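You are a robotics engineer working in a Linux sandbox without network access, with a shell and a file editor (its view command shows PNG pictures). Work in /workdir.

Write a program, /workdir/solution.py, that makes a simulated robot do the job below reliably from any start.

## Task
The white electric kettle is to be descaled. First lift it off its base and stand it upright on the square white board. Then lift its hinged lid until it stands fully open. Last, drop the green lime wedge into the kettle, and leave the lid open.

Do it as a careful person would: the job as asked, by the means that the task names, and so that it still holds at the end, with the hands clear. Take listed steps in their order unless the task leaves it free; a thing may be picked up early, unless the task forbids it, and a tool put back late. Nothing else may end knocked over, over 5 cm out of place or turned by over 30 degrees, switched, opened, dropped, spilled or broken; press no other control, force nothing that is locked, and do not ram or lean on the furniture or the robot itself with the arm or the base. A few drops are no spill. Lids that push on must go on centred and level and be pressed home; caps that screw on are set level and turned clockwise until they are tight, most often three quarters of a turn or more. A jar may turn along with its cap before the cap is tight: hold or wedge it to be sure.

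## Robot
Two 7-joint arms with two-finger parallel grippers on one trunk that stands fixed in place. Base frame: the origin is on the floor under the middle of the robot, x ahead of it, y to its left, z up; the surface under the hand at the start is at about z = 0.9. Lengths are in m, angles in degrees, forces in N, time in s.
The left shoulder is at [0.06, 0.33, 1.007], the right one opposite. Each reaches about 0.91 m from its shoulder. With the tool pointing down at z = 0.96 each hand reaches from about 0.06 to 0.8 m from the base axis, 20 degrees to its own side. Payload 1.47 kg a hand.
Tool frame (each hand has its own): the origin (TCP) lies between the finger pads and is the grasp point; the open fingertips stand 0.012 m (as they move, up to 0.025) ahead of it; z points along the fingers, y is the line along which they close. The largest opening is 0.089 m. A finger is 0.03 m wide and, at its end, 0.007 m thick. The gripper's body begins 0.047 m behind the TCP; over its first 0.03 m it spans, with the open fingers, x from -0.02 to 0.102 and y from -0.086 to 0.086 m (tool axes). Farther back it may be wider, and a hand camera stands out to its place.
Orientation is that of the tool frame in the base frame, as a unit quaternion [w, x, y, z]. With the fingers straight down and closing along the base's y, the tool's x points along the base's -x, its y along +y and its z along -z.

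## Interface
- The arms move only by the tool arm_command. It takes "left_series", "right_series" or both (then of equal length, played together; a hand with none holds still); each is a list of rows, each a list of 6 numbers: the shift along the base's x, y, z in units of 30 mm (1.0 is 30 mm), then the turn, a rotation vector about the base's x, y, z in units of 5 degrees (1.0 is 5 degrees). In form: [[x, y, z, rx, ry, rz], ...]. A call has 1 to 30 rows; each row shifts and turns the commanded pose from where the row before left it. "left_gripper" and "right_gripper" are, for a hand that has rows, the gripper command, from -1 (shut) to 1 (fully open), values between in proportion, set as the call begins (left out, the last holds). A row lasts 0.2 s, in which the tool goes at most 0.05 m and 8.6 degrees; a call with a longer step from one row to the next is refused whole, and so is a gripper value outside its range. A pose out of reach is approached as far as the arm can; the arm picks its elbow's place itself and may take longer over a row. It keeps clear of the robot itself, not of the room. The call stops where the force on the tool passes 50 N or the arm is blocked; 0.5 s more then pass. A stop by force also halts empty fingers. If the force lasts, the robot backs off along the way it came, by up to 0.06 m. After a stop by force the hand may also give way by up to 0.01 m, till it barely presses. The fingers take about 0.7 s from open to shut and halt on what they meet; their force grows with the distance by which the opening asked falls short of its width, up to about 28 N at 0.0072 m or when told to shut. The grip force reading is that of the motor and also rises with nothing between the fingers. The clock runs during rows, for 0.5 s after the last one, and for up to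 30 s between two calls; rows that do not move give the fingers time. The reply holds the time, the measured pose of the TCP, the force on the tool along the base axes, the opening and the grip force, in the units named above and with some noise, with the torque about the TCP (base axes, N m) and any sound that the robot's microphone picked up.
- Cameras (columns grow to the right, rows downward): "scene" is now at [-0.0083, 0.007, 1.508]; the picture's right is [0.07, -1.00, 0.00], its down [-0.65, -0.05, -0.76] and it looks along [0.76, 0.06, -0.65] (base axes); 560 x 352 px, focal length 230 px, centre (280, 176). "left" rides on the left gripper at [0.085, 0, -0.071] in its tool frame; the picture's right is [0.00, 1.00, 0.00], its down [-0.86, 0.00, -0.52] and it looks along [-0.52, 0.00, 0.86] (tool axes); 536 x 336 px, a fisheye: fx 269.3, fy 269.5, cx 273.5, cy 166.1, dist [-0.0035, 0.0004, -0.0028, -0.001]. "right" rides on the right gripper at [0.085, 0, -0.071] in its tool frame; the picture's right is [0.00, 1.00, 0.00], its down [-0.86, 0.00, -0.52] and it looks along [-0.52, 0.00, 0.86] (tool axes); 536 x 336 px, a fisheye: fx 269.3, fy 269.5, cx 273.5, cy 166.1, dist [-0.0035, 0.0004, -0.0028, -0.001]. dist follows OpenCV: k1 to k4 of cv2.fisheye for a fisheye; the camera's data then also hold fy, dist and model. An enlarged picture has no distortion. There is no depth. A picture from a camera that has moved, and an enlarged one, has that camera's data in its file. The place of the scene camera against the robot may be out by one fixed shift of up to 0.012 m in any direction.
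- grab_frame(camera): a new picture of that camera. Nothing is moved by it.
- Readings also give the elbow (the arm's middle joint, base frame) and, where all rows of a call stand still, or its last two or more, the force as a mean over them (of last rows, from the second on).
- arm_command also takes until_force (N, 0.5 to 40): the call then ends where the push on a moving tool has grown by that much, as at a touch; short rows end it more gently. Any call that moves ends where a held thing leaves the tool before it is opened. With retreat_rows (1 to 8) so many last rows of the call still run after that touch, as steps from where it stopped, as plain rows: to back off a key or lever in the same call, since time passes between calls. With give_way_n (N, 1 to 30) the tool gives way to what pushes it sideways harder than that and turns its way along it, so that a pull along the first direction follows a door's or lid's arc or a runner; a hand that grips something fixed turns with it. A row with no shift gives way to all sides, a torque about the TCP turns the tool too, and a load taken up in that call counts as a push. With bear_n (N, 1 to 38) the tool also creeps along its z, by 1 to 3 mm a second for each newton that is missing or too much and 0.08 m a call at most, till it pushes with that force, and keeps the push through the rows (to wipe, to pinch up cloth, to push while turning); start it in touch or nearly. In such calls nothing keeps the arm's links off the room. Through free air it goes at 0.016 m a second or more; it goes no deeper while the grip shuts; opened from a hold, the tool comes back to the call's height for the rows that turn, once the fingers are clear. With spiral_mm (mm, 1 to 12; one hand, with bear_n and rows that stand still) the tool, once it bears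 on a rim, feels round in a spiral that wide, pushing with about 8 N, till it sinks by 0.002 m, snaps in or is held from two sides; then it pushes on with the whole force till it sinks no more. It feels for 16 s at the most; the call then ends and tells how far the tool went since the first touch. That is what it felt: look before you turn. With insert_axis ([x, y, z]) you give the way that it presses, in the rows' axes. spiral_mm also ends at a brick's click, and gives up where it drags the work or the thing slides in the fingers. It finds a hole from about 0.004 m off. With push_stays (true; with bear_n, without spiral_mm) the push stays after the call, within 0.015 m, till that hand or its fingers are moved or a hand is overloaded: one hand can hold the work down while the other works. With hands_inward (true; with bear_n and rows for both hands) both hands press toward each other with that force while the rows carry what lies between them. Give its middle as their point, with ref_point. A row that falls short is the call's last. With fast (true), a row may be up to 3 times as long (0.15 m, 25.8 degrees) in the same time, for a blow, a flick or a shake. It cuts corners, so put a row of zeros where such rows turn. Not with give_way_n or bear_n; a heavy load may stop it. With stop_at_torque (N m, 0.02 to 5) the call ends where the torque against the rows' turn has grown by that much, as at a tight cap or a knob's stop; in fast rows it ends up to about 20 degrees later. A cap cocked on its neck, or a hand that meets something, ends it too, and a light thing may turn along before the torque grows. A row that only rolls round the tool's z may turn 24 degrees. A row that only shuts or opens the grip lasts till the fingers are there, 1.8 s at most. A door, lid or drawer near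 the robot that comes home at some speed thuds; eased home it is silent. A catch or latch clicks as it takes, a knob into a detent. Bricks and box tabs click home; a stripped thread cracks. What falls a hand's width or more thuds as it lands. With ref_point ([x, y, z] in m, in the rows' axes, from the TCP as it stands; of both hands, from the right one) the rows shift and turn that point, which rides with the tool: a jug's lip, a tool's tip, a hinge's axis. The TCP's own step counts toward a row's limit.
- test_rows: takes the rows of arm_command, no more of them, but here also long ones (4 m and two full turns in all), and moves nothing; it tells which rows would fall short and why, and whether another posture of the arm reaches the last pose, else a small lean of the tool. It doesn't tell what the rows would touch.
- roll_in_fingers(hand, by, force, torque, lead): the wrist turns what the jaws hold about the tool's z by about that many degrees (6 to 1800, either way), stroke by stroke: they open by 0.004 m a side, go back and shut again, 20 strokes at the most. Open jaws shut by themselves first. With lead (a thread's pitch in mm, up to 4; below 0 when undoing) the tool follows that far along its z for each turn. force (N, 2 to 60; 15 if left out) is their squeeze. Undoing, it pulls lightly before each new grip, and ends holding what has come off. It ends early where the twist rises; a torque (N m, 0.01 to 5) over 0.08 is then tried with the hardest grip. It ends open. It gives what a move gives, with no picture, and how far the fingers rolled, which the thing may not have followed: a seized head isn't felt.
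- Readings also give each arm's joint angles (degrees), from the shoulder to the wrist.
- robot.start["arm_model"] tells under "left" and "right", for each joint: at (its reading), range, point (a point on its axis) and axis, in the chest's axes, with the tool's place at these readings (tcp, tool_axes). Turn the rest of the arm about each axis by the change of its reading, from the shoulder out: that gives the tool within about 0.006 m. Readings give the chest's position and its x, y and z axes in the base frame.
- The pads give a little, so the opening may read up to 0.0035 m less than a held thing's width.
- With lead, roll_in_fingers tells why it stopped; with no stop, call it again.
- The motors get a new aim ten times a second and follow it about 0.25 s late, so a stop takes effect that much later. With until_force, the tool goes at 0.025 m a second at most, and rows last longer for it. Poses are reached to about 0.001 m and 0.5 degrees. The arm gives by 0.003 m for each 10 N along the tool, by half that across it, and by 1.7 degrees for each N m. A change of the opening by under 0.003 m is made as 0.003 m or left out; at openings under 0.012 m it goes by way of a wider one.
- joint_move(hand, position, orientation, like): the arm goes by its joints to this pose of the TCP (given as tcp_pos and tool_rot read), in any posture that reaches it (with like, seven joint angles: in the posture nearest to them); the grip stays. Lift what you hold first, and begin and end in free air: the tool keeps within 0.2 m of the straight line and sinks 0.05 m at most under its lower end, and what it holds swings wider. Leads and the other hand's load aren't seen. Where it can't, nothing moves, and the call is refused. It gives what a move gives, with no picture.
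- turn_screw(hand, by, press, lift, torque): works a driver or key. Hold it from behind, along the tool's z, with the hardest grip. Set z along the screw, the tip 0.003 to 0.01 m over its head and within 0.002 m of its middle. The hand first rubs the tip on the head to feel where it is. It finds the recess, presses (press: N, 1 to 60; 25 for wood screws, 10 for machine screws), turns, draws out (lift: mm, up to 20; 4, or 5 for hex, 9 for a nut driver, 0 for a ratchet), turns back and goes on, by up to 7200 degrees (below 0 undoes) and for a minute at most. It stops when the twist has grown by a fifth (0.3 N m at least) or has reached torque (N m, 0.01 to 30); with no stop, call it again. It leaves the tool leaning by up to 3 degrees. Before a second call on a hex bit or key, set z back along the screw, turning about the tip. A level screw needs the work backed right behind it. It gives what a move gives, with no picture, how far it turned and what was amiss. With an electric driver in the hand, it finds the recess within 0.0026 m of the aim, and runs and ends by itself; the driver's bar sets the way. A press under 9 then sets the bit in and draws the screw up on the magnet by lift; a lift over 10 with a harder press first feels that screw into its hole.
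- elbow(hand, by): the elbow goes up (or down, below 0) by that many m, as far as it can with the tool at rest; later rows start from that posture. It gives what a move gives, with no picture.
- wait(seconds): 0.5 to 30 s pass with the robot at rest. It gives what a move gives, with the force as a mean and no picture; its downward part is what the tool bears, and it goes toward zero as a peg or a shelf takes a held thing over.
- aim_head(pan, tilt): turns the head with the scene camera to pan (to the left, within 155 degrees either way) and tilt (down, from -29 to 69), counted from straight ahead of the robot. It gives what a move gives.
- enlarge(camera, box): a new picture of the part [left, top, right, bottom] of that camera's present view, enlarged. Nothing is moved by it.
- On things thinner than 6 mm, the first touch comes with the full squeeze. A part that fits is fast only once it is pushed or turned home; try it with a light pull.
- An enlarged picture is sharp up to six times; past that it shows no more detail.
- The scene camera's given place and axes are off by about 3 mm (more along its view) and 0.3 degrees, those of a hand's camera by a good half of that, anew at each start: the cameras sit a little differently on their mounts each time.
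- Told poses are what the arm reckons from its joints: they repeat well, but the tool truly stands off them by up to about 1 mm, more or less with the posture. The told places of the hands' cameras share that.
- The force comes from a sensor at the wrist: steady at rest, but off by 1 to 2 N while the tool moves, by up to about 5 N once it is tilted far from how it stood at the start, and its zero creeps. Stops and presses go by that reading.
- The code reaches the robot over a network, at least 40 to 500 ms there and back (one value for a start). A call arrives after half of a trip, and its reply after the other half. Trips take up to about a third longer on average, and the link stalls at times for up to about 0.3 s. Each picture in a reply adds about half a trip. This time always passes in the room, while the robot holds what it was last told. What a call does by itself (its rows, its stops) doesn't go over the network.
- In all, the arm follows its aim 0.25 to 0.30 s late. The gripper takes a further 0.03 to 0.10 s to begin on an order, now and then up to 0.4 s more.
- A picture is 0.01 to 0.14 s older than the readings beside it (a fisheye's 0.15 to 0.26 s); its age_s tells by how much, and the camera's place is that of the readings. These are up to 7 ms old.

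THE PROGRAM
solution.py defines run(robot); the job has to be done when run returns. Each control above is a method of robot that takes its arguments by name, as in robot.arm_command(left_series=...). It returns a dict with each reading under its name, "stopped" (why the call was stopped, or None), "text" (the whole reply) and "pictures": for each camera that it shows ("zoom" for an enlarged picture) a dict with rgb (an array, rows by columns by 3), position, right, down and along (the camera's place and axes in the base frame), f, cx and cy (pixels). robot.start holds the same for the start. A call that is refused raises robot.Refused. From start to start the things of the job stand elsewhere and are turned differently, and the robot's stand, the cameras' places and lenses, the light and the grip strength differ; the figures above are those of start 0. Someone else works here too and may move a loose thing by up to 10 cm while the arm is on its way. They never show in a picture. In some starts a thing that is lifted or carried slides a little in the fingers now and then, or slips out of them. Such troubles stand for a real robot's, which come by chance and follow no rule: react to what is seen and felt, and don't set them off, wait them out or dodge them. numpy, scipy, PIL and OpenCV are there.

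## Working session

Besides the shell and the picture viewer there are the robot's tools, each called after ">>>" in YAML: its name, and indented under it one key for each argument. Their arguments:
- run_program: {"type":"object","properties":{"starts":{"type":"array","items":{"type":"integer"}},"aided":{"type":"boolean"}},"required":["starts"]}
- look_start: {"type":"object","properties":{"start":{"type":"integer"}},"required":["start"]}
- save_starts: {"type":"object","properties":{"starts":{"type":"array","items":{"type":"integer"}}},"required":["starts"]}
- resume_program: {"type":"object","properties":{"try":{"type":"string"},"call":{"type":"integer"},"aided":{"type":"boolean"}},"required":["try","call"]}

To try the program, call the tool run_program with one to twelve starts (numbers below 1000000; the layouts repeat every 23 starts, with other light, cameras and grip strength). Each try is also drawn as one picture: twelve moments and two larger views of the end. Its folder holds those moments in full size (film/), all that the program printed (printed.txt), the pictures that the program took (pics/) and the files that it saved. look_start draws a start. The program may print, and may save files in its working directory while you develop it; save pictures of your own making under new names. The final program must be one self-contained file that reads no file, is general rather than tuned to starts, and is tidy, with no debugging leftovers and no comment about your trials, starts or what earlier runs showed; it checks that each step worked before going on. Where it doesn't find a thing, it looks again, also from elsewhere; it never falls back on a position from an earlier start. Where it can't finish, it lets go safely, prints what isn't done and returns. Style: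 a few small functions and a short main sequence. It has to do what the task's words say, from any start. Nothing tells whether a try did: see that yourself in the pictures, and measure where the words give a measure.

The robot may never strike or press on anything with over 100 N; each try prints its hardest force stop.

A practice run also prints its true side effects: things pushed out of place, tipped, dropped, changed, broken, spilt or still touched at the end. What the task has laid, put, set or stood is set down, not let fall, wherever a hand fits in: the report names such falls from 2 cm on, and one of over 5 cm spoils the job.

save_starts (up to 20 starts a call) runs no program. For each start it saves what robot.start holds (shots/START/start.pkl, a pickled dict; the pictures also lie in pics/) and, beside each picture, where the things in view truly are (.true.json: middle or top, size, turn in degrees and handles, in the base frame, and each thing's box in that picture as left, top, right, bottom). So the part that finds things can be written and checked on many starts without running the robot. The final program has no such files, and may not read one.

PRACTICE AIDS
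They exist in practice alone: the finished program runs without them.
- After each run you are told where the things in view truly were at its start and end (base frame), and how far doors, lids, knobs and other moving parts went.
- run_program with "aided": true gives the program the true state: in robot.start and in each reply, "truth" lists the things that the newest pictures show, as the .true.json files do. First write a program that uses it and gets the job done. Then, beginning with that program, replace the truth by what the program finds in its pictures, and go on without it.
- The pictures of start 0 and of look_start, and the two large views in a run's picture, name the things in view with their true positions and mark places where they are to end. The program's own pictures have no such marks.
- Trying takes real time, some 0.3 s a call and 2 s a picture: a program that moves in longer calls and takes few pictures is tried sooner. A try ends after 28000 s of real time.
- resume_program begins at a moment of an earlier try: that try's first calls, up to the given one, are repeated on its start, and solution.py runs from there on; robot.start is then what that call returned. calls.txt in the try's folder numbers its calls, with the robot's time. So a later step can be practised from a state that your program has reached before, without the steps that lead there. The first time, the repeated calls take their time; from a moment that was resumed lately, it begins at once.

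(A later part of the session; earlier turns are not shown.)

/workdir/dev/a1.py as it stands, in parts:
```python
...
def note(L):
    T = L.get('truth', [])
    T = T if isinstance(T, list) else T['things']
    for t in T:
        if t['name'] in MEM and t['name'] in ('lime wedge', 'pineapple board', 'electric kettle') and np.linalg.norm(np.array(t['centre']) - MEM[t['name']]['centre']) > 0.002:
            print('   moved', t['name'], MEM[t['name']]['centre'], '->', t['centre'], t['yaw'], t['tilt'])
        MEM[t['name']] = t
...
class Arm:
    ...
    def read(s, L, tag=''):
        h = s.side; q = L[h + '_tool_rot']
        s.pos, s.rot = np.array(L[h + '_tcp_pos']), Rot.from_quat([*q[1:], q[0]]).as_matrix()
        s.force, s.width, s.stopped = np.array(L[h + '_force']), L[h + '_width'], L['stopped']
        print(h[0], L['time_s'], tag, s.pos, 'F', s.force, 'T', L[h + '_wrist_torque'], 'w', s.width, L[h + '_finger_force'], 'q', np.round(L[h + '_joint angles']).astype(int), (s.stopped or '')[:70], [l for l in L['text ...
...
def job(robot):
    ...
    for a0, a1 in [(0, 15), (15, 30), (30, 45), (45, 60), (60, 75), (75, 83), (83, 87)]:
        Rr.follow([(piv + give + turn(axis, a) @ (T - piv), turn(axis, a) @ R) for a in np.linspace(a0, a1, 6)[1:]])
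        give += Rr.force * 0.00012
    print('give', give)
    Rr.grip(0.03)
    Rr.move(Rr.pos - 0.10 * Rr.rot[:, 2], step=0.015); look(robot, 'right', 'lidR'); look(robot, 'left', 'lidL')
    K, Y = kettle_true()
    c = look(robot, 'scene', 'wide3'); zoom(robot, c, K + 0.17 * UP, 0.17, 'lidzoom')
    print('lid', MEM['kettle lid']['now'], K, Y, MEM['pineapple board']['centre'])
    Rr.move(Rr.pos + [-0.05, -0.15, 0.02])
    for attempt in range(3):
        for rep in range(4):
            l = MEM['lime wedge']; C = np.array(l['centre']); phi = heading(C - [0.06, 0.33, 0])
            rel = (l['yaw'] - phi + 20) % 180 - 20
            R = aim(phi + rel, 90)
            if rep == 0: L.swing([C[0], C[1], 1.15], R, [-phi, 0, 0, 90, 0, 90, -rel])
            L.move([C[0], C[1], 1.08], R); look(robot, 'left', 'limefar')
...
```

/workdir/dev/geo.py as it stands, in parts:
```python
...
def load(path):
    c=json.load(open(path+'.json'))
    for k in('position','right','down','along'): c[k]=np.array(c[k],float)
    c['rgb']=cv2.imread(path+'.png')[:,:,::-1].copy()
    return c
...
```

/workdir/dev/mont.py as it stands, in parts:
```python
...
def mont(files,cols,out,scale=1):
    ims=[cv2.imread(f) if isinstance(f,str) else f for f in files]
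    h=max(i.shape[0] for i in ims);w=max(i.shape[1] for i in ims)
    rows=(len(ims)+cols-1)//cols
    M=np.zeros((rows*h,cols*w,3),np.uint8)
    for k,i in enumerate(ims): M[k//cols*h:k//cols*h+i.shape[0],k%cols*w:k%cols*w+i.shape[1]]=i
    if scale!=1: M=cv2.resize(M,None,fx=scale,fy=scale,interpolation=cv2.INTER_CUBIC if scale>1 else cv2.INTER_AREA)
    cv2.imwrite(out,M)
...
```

View /workdir/dev/m1.png

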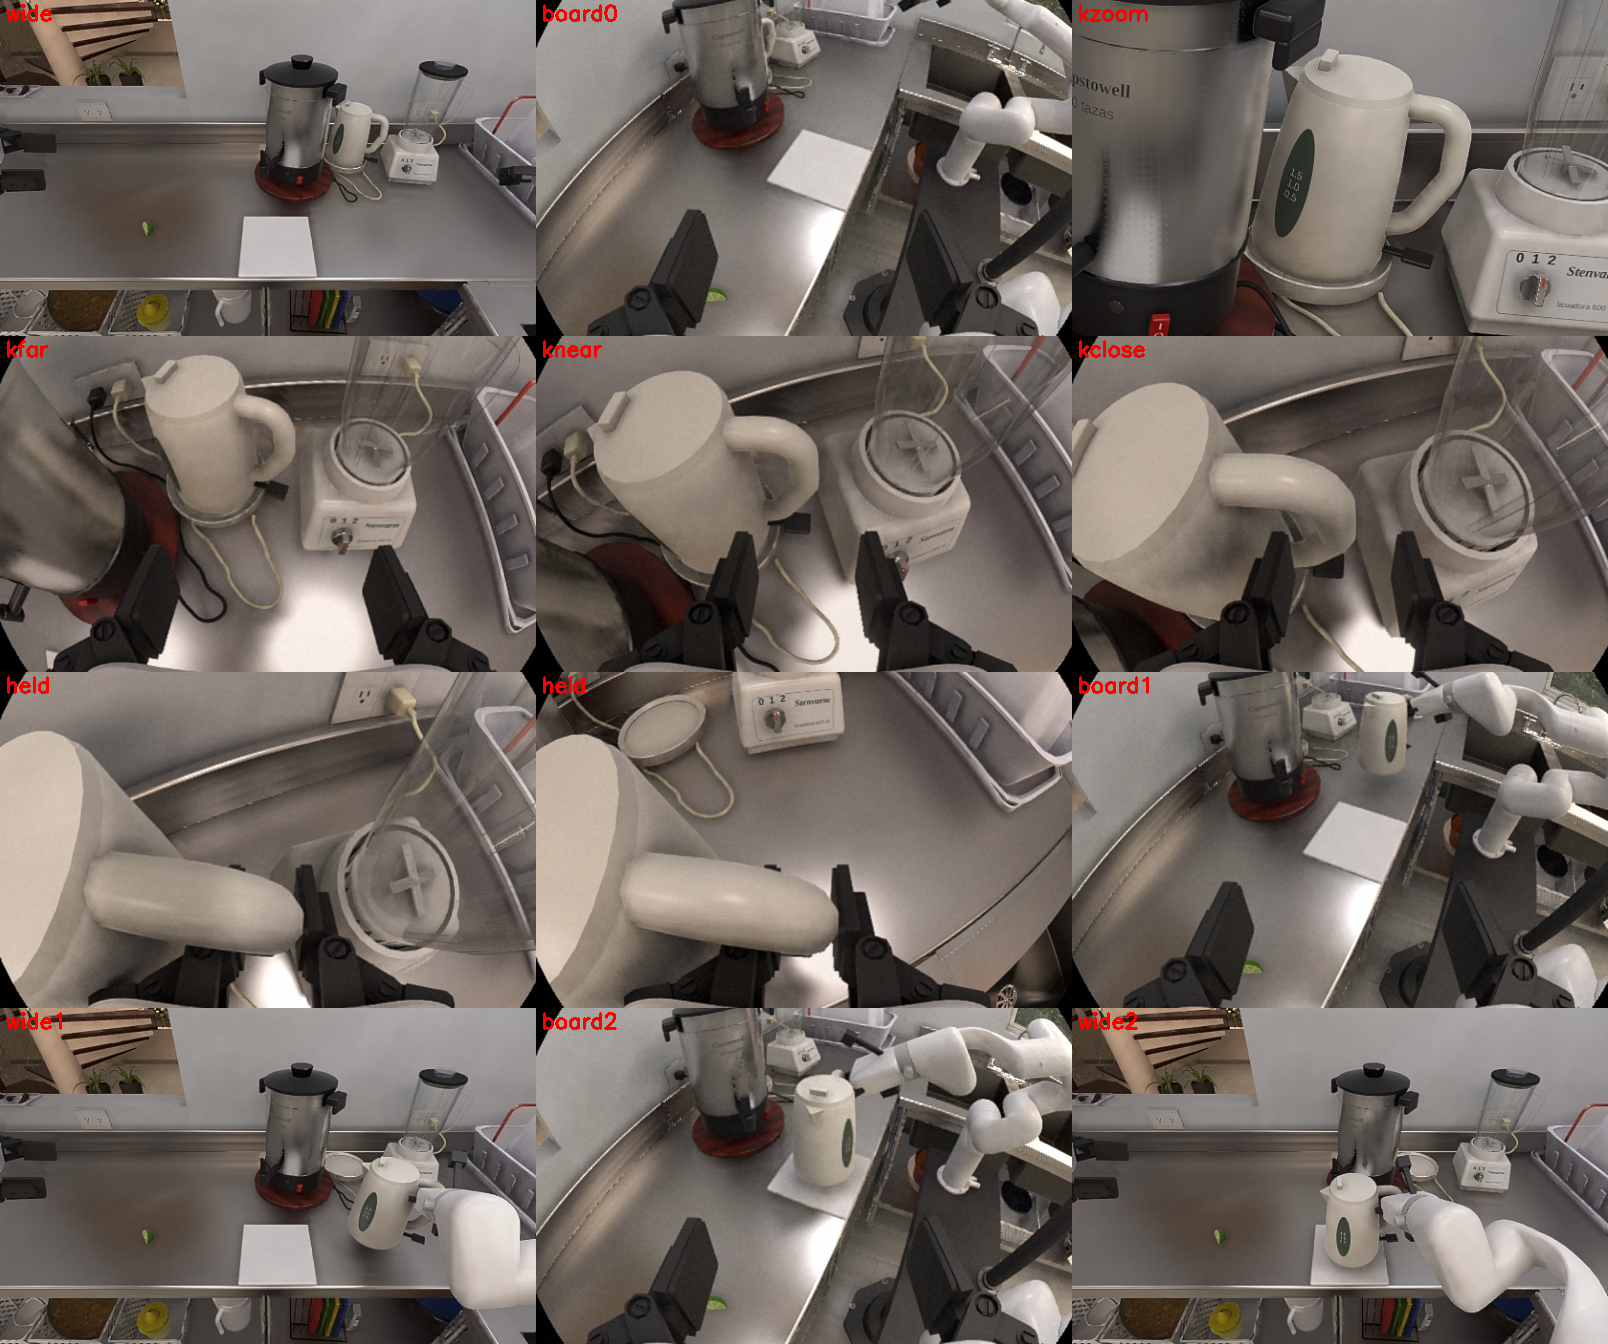

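View /workdir/dev/m2.png

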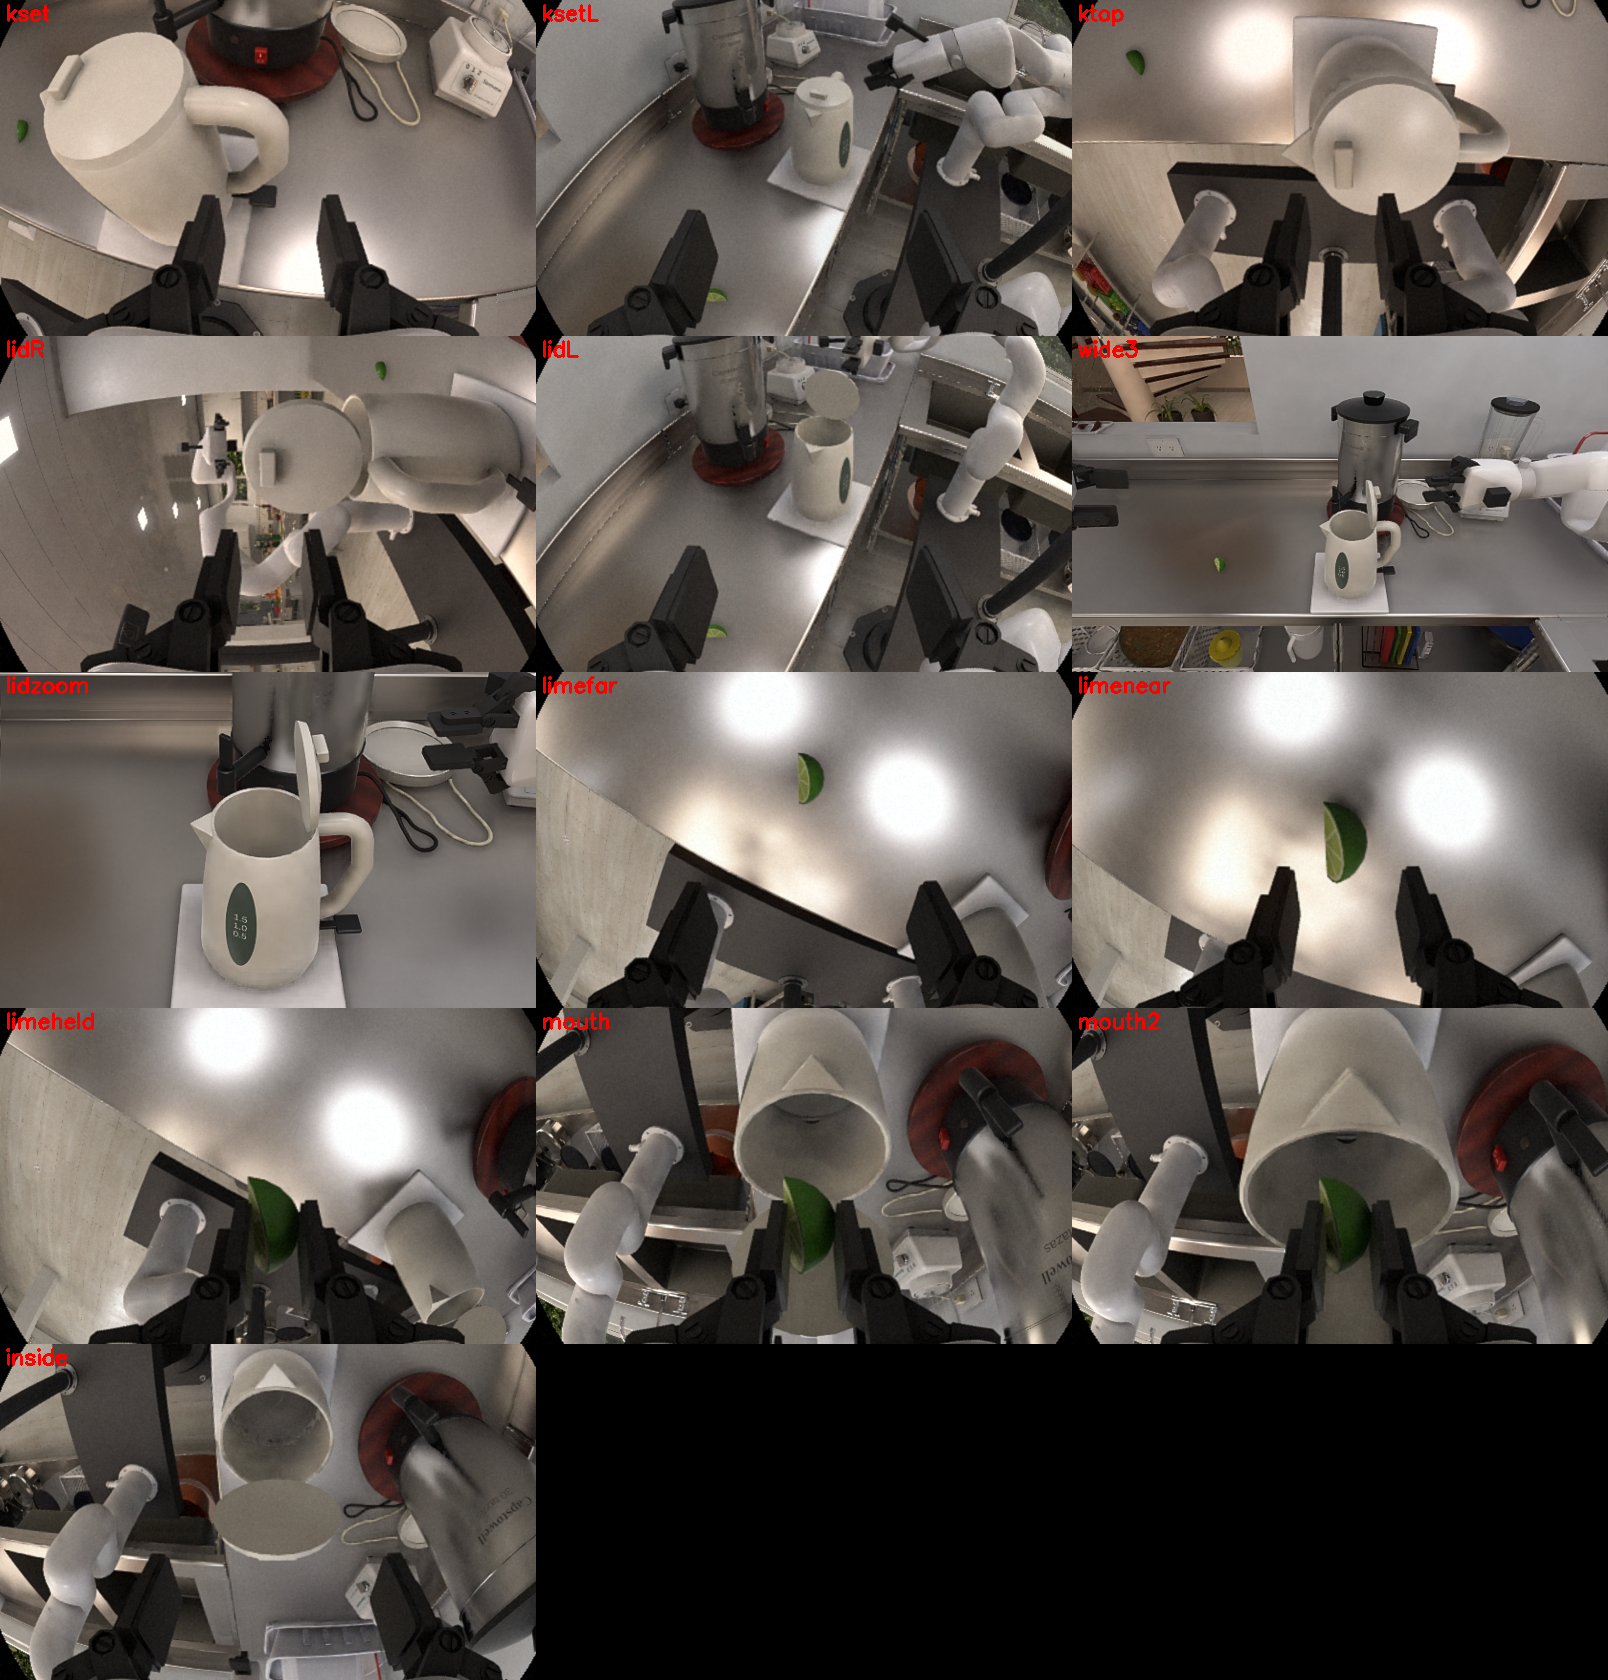

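```bash
cd /workdir; cat > dev/vis.py <<'E'
import numpy as np, cv2
from scipy.spatial.transform import Rotation as Rot
UP = np.array([0., 0., 1.])
def flat(a): return np.array([np.cos(np.radians(a)), np.sin(np.radians(a)), 0])
def turn(axis, a): return Rot.from_rotvec(np.array(axis) * np.radians(a)).as_matrix()
def wrap(a): return (a + 180) % 360 - 180
def project(cam, points):
    x, y, z = np.moveaxis((points - cam['position']) @ np.array([cam['right'], cam['down'], cam['along']]).T, -1, 0)
    if cam.get('model') == 'fisheye':
        r = np.hypot(x, y) + 1e-9
        angle = np.arctan2(r, z)
        scale = angle * np.polyval([*cam['dist'][::-1], 1], np.minimum(angle, 1.3) ** 2) / r
    else:
        scale = 1 / np.maximum(z, 1e-3)
    return cam['cx'] + cam['f'] * x * scale + 1j * (cam['cy'] + cam.get('fy', cam['f']) * y * scale)

PAR = dict(r0=0.060, r1=0.0665, r2=0.0655, r3=0.0625, r4=0.058, r5=0.052, htop=0.198, hlid=0.205, rlid=0.050,
  s1=0.05, h1=0.186, s2=0.088, h2=0.186, s3=0.103, h3=0.180, s4=0.109, h4=0.166, s5=0.112, h5=0.118, s6=0.10, h6=0.085, s7=0.082, h7=0.052, s8=0.06, h8=0.045, rt=0.0115,
  ts=-0.028, tw=0.006, tl=0.015, th=0.214, gh=0.1, ga=0.06, gw=14., sp=-0.072, sph=0.195, spw=0.018, spb=0.165, w0=0.095, w1=0.12, wt=0.01, wh=0.024, hinge=0.049, hh=0.200)
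def ring(radius, height, angles):
    angles = np.radians(angles)
    return np.stack(np.broadcast_arrays(radius * np.cos(angles), radius * np.sin(angles), height), -1)
def rectangle(x0, x1, y, z):
    return np.array([[x0, -y, z], [x1, -y, z], [x1, y, z], [x0, y, z], [x0, -y, z]])
def segments(lines, spacing):
    out = []
    for line in lines:
        along = np.r_[0, np.cumsum(np.linalg.norm(np.diff(line, axis=0), axis=1))]
        marks = np.linspace(0, along[-1], int(along[-1] / spacing) + 2)
        points = np.stack([np.interp(marks, along, column) for column in line.T], 1)
        out.append(np.stack([points[:-1], points[1:]], 1))
    return np.concatenate(out)
def kettle_outline(eye, lid=0, p=PAR, spacing=0.004, parts='all'):
    H = np.array([0, 0.012, 0.05, 0.1, 0.145, p['htop']]); Rr = np.array([p['r%d' % i] for i in range(6)])
    radius = lambda h: np.interp(h, H, Rr)
    circle = np.linspace(0, 360, 61)
    h = np.linspace(0.004, p['htop'], 30); r = radius(h)
    half = np.degrees(np.arccos(np.clip((r - np.gradient(r, h) * (h - eye[2])) / np.hypot(*eye[:2]), -1, 1)))
    facing = np.degrees(np.arctan2(eye[1], eye[0]))
    ok = (half > 0) & (half < 180)
    lines = [ring(r, h, facing + sign * half)[ok] for sign in (1, -1) if ok.sum() > 1]
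    lines += [ring(Rr[0], 0, circle), ring(Rr[-1], p['htop'], circle)]
    hinge = np.array([p['hinge'], 0, p['hh']]); Rl = turn([0, 1, 0], lid)
    top = [ring(p['rlid'], p['hlid'], circle)]
    if parts == 'all':
        top += [rectangle(p['ts'] - p['tw'], p['ts'] + p['tw'], p['tl'], p['th'])]
        grip = np.array([[p['s%d' % i], 0, p['h%d' % i]] for i in range(1, 9)])
        side = np.cross(np.gradient(grip, axis=0), grip - eye); side *= p['rt'] / np.linalg.norm(side, axis=1, keepdims=True)
        lines += [grip + side, grip - side]
        h = p['gh'] + p['ga'] * np.cos(np.radians(circle))
        lines += [ring(radius(h) + 0.001, h, -90 + p['gw'] * np.sin(np.radians(circle)))]
        lines += [np.array([[-0.049, p['spw'], p['sph']], [p['sp'], 0, p['sph']], [-0.049, -p['spw'], p['sph']]]), np.array([[p['sp'], 0, p['sph']], [-radius(p['spb']), 0, p['spb']]])]
        lines += [rectangle(p['w0'], p['w1'], p['wt'], p['wh'])]
    lines += [hinge + (line - hinge) @ Rl.T for line in top]
    seg = segments(lines, spacing)
    mid = seg.mean(1); way = eye - mid; way /= np.linalg.norm(way, axis=1, keepdims=True)
    probe = mid[:, None] + np.linspace(0.004, 0.2, 40)[:, None] * way[:, None]
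    inside = (np.hypot(probe[..., 0], probe[..., 1]) < radius(probe[..., 2]) - 0.002) & (probe[..., 2] > 0) & (probe[..., 2] < (p['hlid'] if lid < 5 else p['htop']) - 0.001)
    return seg[~inside.any(1)]
def board_outline(eye):
    return segments([rectangle(-0.095, 0.095, 0.095, 0)], 0.006)
def edges(cam, pre=1.0, chroma=2.0, floor=1.0):
    lab = cv2.cvtColor(cam['rgb'].astype(np.float32) / 255, cv2.COLOR_RGB2Lab) * np.float32([1, chroma, chroma])
    lab = cv2.GaussianBlur(lab, (0, 0), pre)
    g = (cv2.Sobel(lab, -1, 1, 0) + 1j * cv2.Sobel(lab, -1, 0, 1)) / 8
    tensor = (g ** 2).sum(2)
    size = np.sqrt(np.abs(tensor)); normal = np.sqrt(tensor) / (size + 1e-9)
    thin = cv2.Canny(np.int16(300 * size * normal.real), np.int16(300 * size * normal.imag), 1, 1, L2gradient=True) > 0
    noise = floor * 2.5 * np.percentile(size, 30)
    return thin * -normal ** 2 * size ** 2 / (size ** 2 + noise ** 2) 
def soften(field, blur):
    two = np.dstack([field.real, field.imag]).astype(np.float32)
    return cv2.GaussianBlur(two, (0, 0), blur) * blur * 2.5
def rot_of(poses): return Rot.from_euler('ZYX', poses[..., 3:6], degrees=True).as_matrix()
def match(cam, field, seg, poses):
    pts = poses[:, None, :3] + seg.reshape(-1, 3) @ rot_of(poses).transpose(0, 2, 1)
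    uv = project(cam, pts); a, b = uv[:, ::2], uv[:, 1::2]
    mid = (a + b) / 2; d = (b - a) / (np.abs(b - a) + 1e-9)
    e = cv2.remap(field, mid.real.astype(np.float32), mid.imag.astype(np.float32), cv2.INTER_LINEAR)
    return ((e[..., 0] + 1j * e[..., 1]) * np.conj(d * d)).real.mean(1)
def local(cam, pose): return (cam['position'] - pose[:3]) @ rot_of(pose)
def draw(cam, seg, pose, scale=2, im=None, col=(0, 0, 255)):
    if im is None: im = cv2.resize(cam['rgb'][:, :, ::-1], None, fx=scale, fy=scale, interpolation=cv2.INTER_CUBIC)
    uv = project(cam, pose[:3] + seg.mean(1) @ rot_of(pose).T)
    for w in uv: cv2.circle(im, (int(round((w.real + .5) * scale - .5)), int(round((w.imag + .5) * scale - .5))), 1, col, -1)
    return im
def true_pose(T):
    k = T['electric kettle']; pose = np.array([0, 0, 0, k['yaw'], 2. if k['tilt'] == 2 and k['centre'][0] > 0.75 else 0, 0])
    pose[:3] = np.array(k['centre']) - rot_of(pose) @ [0.0255, 0, 0.099]
    if k['centre'][0] > 0.75: pose[:3] = np.array(k['centre']) - 0.025 * flat(k['yaw']) - [0, 0, 0.101]
    return pose
E
cat > dev/t1.py <<'E'
import pickle,sys; sys.path.insert(0,'dev')
from vis import *; from mont import mont
D=pickle.load(open('runs/008_start4/data.pkl','rb')); ims=[]
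for t,c,T in D:
    if t in('kzoom','knear','kset','ktop'):
        pose=true_pose(T); print(t,pose,T['electric kettle'],T['kettle lid'])
        ims.append(draw(c,kettle_outline(local(c,pose)),pose,1.6))
        f=edges(c); ims.append(cv2.resize(cv2.cvtColor(np.uint8(np.abs(f)*255),cv2.COLOR_GRAY2BGR),None,fx=1.6,fy=1.6))
mont(ims,2,'dev/m1.png')
E
python3 dev/t1.py
```

```text
kzoom [   0.81534976   -0.29572484    0.916      -117.            2.
    0.        ] {'name': 'electric kettle', 'centre': [0.804, -0.318, 1.017], 'size': [0.197, 0.134, 0.198], 'yaw': -117.0, 'tilt': 2, 'foot_top_z': [0.913, 1.12]} {'name': 'kettle lid', 'centre': [0.815, -0.299, 1.116], 'handles': [[0.829, -0.274, 1.129]], 'moves': 'turns', 'axis': [0.89, -0.46, -0.02], 'pivot': [0.793, -0.342, 1.117], 'now': -0.0, 'shut_open': [0.0, 85.0]}
knear [   0.81534976   -0.29572484    0.916      -117.            2.
    0.        ] {'name': 'electric kettle', 'centre': [0.804, -0.318, 1.017], 'size': [0.197, 0.134, 0.198], 'yaw': -117.0, 'tilt': 2, 'foot_top_z': [0.913, 1.12]} {'name': 'kettle lid', 'centre': [0.815, -0.299, 1.116], 'handles': [[0.829, -0.274, 1.129]], 'moves': 'turns', 'axis': [0.89, -0.46, -0.02], 'pivot': [0.793, -0.342, 1.117], 'now': -0.0, 'shut_open': [0.0, 85.0]}
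kset [ 4.33665433e-01 -3.15349469e-02  9.12000000e-01 -8.70000000e+01
  0.00000000e+00  0.00000000e+00] {'name': 'electric kettle', 'centre': [0.435, -0.057, 1.011], 'size': [0.197, 0.134, 0.198], 'yaw': -87.0, 'tilt': 0, 'foot_top_z': [0.912, 1.11]} {'name': 'kettle lid', 'centre': [0.434, -0.032, 1.109], 'handles': [[0.433, -0.004, 1.122]], 'moves': 'turns', 'axis': [1.0, 0.05, 0.0], 'pivot': [0.437, -0.081, 1.112], 'now': -0.0, 'shut_open': [0.0, 85.0]}
ktop [ 4.33665433e-01 -3.15349469e-02  9.12000000e-01 -8.70000000e+01
  0.00000000e+00  0.00000000e+00] {'name': 'electric kettle', 'centre': [0.435, -0.057, 1.011], 'size': [0.197, 0.134, 0.198], 'yaw': -87.0, 'tilt': 0, 'foot_top_z': [0.912, 1.11]} {'name': 'kettle lid', 'centre': [0.434, -0.032, 1.109], 'handles': [[0.433, -0.004, 1.122]], 'moves': 'turns', 'axis': [1.0, 0.05, 0.0], 'pivot': [0.437, -0.081, 1.112], 'now': -0.0, 'shut_open': [0.0, 85.0]}
```

View /workdir/dev/m1.png

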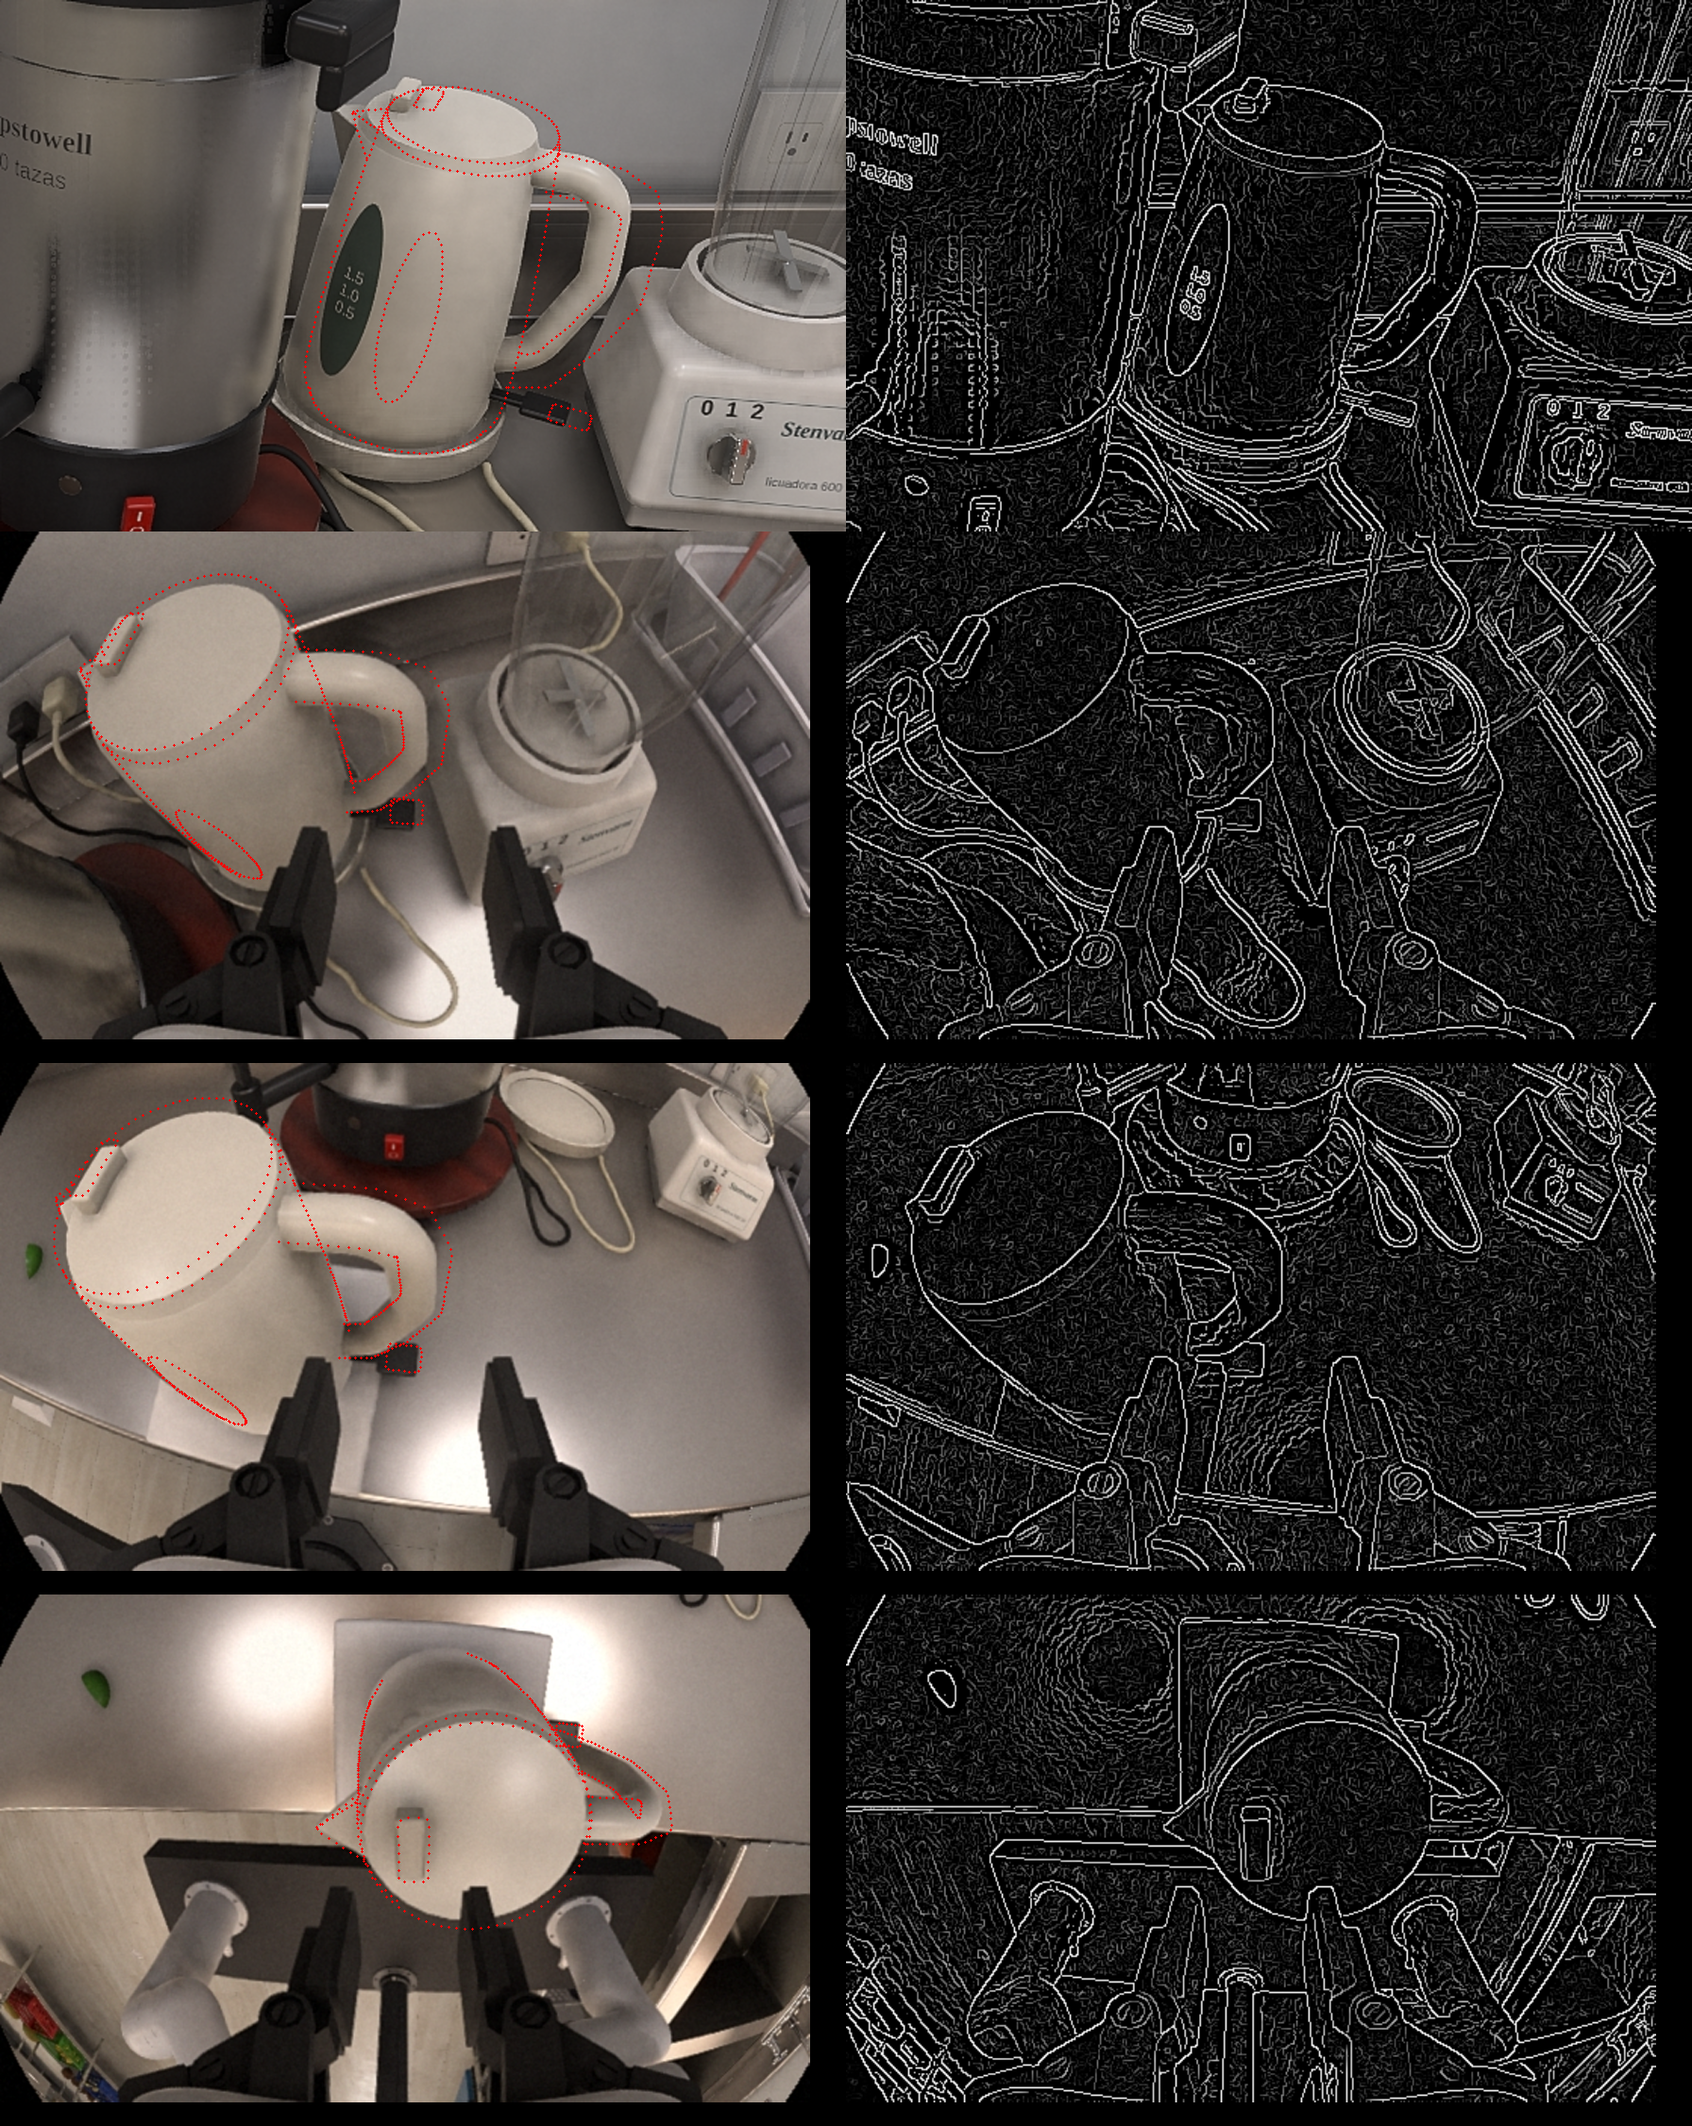

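```bash
cd /workdir; python3 - <<'E'
s=open('dev/vis.py').read()
s=s.replace("gw=14.,","gw=14., g0=-115.,").replace("-90 + p['gw']","p['g0'] + p['gw']")
s=s.replace("hlid=0.205","hlid=0.201").replace("htop=0.198","htop=0.194").replace("th=0.214","th=0.211")
s=s.replace("np.array([[-0.049, p['spw'], p['sph']], [p['sp'], 0, p['sph']], [-0.049, -p['spw'], p['sph']]])","np.array([[-0.049, p['spw'], p['spr']], [p['sp'], 0, p['sph']], [-0.049, -p['spw'], p['spr']]])").replace("spb=0.165","spb=0.165, spr=0.194")
s=s.replace("s2=0.088, h2=0.186, s3=0.103, h3=0.180, s4=0.109, h4=0.166, s5=0.112, h5=0.118, s6=0.10, h6=0.085, s7=0.082, h7=0.052","s2=0.080, h2=0.184, s3=0.096, h3=0.178, s4=0.105, h4=0.164, s5=0.108, h5=0.118, s6=0.096, h6=0.085, s7=0.078, h7=0.052")
s=s.replace("""    for line in lines:
        along""","""    for line in lines:
        along""")
s=s.replace("np.linspace(0.004, 0.2, 40)","np.linspace(0.004, 0.2, 25)")
s+='''
def refine(views, outline, pose, spread, blur, rounds=6, n=120, rng=np.random.default_rng(0), prior=None):
    pose = np.array(pose, float); spread = np.array(spread, float)
    work = [(c, soften(f, blur), outline(local(c, pose))) for c, f in views]
    for _ in range(rounds):
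        tries = pose + spread * rng.standard_normal((n, 6)); tries[0] = pose
        score = np.mean([match(c, f, seg, tries) for c, f, seg in work], 0)
        if prior is not None: score = score - 0.01 * (((tries - prior[0]) / prior[1]) ** 2).sum(1)
        best = tries[np.argsort(-score)[:n // 10]]
        pose, spread = best.mean(0), 0.3 * spread + 0.7 * best.std(0)
    return pose, np.mean([match(c, f, seg, pose[None])[0] for c, f, seg in work])
'''
open('dev/vis.py','w').write(s)
E
cat > dev/cal.py <<'E'
import pickle,sys,json,time; sys.path.insert(0,'dev')
from vis import *
V=[]
for r in ('008_start4','008_start2','008_start9','007_start1'):
    for t,c,T in pickle.load(open(f'runs/{r}/data.pkl','rb')):
        if t in('kzoom','kfar','knear','kset','ktop','lidR','lidzoom','mouth','ksetL'):
            if t=='mouth' and r=='008_start2': continue
            pose=true_pose(T); lid=T['kettle lid']['now'] if t in('lidR','lidzoom','mouth') else 0
            V.append(dict(t=t,c=c,f=edges(c),true=pose,pose=pose.copy(),lid=lid))
p=dict(PAR); t0=time.time()
for it,(blur,step) in enumerate([(4,.003),(3,.002),(2,.0015),(2,.001),(1.5,.001),(1.2,.0007),(1.0,.0005),(1.0,.0004)]):
    for v in V:
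        z='zoom' in v['t']; sg=np.array([.01,.01,.01,1,.5,.5]) if z else np.array([.001,.001,.001,.7,.3,.3])
        if z and it==0: v['pose'],_=refine([(v['c'],v['f'])],lambda e:kettle_outline(e,v['lid'],p),v['pose'],sg,6,prior=(v['true'],sg))
        v['pose'],v['s']=refine([(v['c'],v['f'])],lambda e:kettle_outline(e,v['lid'],p),v['pose'],np.minimum(sg,[.002]*3+[1]*3),blur,prior=(v['true'],sg))
        v['F']=soften(v['f'],blur)
    def total(p): return np.mean([match(v['c'],v['F'],kettle_outline(local(v['c'],v['pose']),v['lid'],p),v['pose'][None])[0] for v in V])
    best=total(p)
    for k in p:
        if k in('s1','s8'): continue
        d=step*(1000 if k in('gw','g0') else 1)
        for sg in(1,-1):
            moved=False
            for _ in range(4):
                q=dict(p);q[k]+=sg*d;s=total(q)
                if s>best: p,best,moved=q,s,True
                else: break
            if moved: break
    print(it,round(best,3),round(time.time()-t0),flush=True)
print({k:round(v,4) for k,v in p.items()}); json.dump(p,open('dev/par.json','w'))
np.set_printoptions(precision=1,suppress=True)
for v in V: print(v['t'],round(v['s'],2),(v['pose']-v['true'])*[1e3,1e3,1e3,1,1,1])
pickle.dump([(v['t'],v['c'],v['pose'],v['lid']) for v in V],open('dev/cal.pkl','wb'))
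E
python3 dev/cal.py
```

```text
0 0.929 7
1 0.848 12
2 0.731 18
3 0.747 23
4 0.679 28
5 0.625 33
6 0.581 38
7 0.582 44
{'r0': 0.0644, 'r1': 0.0697, 'r2': 0.0662, 'r3': 0.0632, 'r4': 0.0595, 'r5': 0.053, 'htop': 0.1935, 'hlid': 0.201, 'rlid': 0.05, 's1': 0.05, 'h1': 0.184, 's2': 0.0845, 'h2': 0.185, 's3': 0.096, 'h3': 0.178, 's4': 0.1025, 'h4': 0.1653, 's5': 0.1076, 'h5': 0.1221, 's6': 0.096, 'h6': 0.089, 's7': 0.0809, 'h7': 0.056, 's8': 0.06, 'h8': 0.0427, 'rt': 0.0115, 'ts': -0.0247, 'tw': 0.0, 'tl': 0.009, 'th': 0.2053, 'gh': 0.1026, 'ga': 0.0597, 'gw': 15.0, 'g0': -115.0, 'sp': -0.0675, 'sph': 0.1815, 'spw': 0.019, 'spb': 0.1571, 'spr': 0.1902, 'w0': 0.106, 'w1': 0.1095, 'wt': 0.0002, 'wh': 0.0135, 'hinge': 0.0473, 'hh': 0.2014}
kzoom 0.69 [ 1.9 12.   4.   0.5 -0.2 -0.5]
kfar 0.5 [-0.   2.6  0.1 -0.2 -0.4 -0. ]
knear 0.56 [ 1.3  1.9 -0.9 -0.6 -0.5 -0.1]
kset 0.65 [-0.  -0.3 -2.8  0.1  0.2  0.1]
ksetL 0.59 [ 0.8  0.4  0.  -0.  -0.  -0.2]
ktop 0.57 [-0.9 -0.2 -2.2  0.1  0.1 -0. ]
lidR 0.53 [-1.   0.1  0.4  0.1 -0.1  0.1]
lidzoom 0.68 [ 2.3  6.   2.3  0.5 -0.2 -0.3]
mouth 0.43 [ 1.3 -0.3  0.6 -0.2 -0.1  0. ]
kzoom 0.64 [-7.5  5.   6.6  0.3 -0.1 -0.5]
kfar 0.54 [-0.5  1.   0.5 -0.  -0.1 -0.2]
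knear 0.61 [ 0.3  2.4  0.6 -0.5 -0.5 -0.1]
kset 0.67 [-0.9 -1.7 -0.3  0.2  0.2  0.2]
ksetL 0.63 [ 1.4  0.   0.7 -0.1  0.1 -0.2]
ktop 0.63 [-0.6  0.1  0.4  0.5  0.   0. ]
lidR 0.53 [-0.1 -1.6 -1.6 -0.2  0.4 -0.1]
lidzoom 0.63 [-7.7 -0.5  3.6  0.6 -0.  -0.2]
kzoom 0.62 [-4.6 -1.5  9.   0.1 -0.2 -0.3]
kfar 0.52 [ 1.5  1.5  0.4  0.  -0.4 -0.3]
knear 0.54 [ 2.2 -0.   1.  -0.1 -0.3 -0.6]
kset 0.69 [ 1.7 -0.8 -1.4 -0.4  0.1 -0. ]
ksetL 0.65 [ 0.2 -0.7  0.8  0.   0.1 -0. ]
ktop 0.6 [ 0.6 -0.6 -2.2 -0.3  0.1 -0.4]
lidR 0.52 [ 0.8  0.1 -0.8  0.  -0.  -0.3]
lidzoom 0.59 [-6.1 -4.1  4.9  0.1 -0.2 -0.2]
mouth 0.44 [ 0.8 -0.3 -1.4  0.2  0.  -0. ]
kzoom 0.66 [-4.8  0.9  8.5  0.2 -0.3 -0.5]
kfar 0.44 [ 1.5  2.5  2.6  0.2 -0.6 -0.2]
knear 0.65 [-0.4  2.9  2.3 -0.4 -0.5 -0. ]
kset 0.69 [-1.6 -1.3  1.3  0.3  0.3  0.2]
ksetL 0.51 [-0.2  0.8 -0.8 -0.  -0.2  0.1]
ktop 0.6 [-0.5 -0.6  0.4 -0.1  0.  -0.1]
lidR 0.54 [ 0.2 -2.  -1.3 -0.5  0.5 -0.1]
lidzoom 0.65 [-4.4 -3.7  4.4  0.2 -0.3 -0.2]
mouth 0.36 [ 2.2 -0.8  0.1  0.1  0.2 -0.5]
```

```bash
cd /workdir; python3 - <<'E'
s=open('dev/cal.py').read()
s=s.replace("p=dict(PAR)","p=json.load(open('dev/par.json')); p.update(ts=-0.028,tw=0.006,tl=0.015,th=0.210,w0=0.092,w1=0.12,wt=0.011,wh=0.018,sp=-0.072,sph=0.19,r0=0.062,r1=0.067)")
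s=s.replace("[(4,.003),(3,.002),(2,.0015),(2,.001),(1.5,.001),(1.2,.0007),(1.0,.0005),(1.0,.0004)]","[(1.5,.001),(1.2,.001),(1.2,.0007),(1.0,.0005),(1.0,.0004),(1.0,.0003),(.8,.0003)]")
s=s.replace("if z and it==0: v['pose'],_=refine([(v['c'],v['f'])],lambda e:kettle_outline(e,v['lid'],p),v['pose'],sg,6,prior=(v['true'],sg))","if it==0: v['pose'],_=refine([(v['c'],v['f'])],lambda e:kettle_outline(e,v['lid'],p),v['pose'],sg,5 if z else 2.5,prior=(v['true'],sg))")
s=s.replace("if k in('s1','s8'): continue","if k in('s1','s8','tw','tl','wt'): continue")
s=s.replace("for v in V: print","for v in V[:0]: print")
s=s.replace("true=pose,pose=pose.copy()","true=pose+([0.0008,0.0015,0.0005,0,0,0] if pose[0]>.75 else 0),pose=pose.copy()")
open('dev/cal.py','w').write(s)
E
python3 dev/cal.py; cat > dev/t2.py <<'E'
import pickle,sys,json; sys.path.insert(0,'dev')
from vis import *; from mont import mont
p=json.load(open('dev/par.json')); ims=[]
for t,c,pose,lid in pickle.load(open('dev/cal.pkl','rb'))[:9]:
    if t in('kzoom','knear','kset','ktop','lidzoom','lidR'): ims.append(draw(c,kettle_outline(local(c,pose),lid,p),pose,1.6))
mont(ims,2,'dev/m1.png')
E
python3 dev/t2.py
```

```text
0 0.646 8
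1 0.604 14
2 0.609 19
3 0.564 25
4 0.564 31
5 0.566 37
6 0.509 42
{'r0': 0.0645, 'r1': 0.07, 'r2': 0.0662, 'r3': 0.0632, 'r4': 0.0592, 'r5': 0.053, 'htop': 0.1935, 'hlid': 0.2007, 'rlid': 0.0497, 's1': 0.05, 'h1': 0.184, 's2': 0.0849, 'h2': 0.185, 's3': 0.096, 'h3': 0.178, 's4': 0.1025, 'h4': 0.1653, 's5': 0.1076, 'h5': 0.122, 's6': 0.096, 'h6': 0.089, 's7': 0.0816, 'h7': 0.0568, 's8': 0.06, 'h8': 0.0427, 'rt': 0.0115, 'ts': -0.0247, 'tw': 0.006, 'tl': 0.015, 'th': 0.2096, 'gh': 0.1023, 'ga': 0.0598, 'gw': 15.0, 'g0': -115.0, 'sp': -0.0727, 'sph': 0.1927, 'spw': 0.0206, 'spb': 0.1556, 'spr': 0.1911, 'w0': 0.0904, 'w1': 0.1173, 'wt': 0.011, 'wh': 0.0255, 'hinge': 0.0473, 'hh': 0.2011}
```

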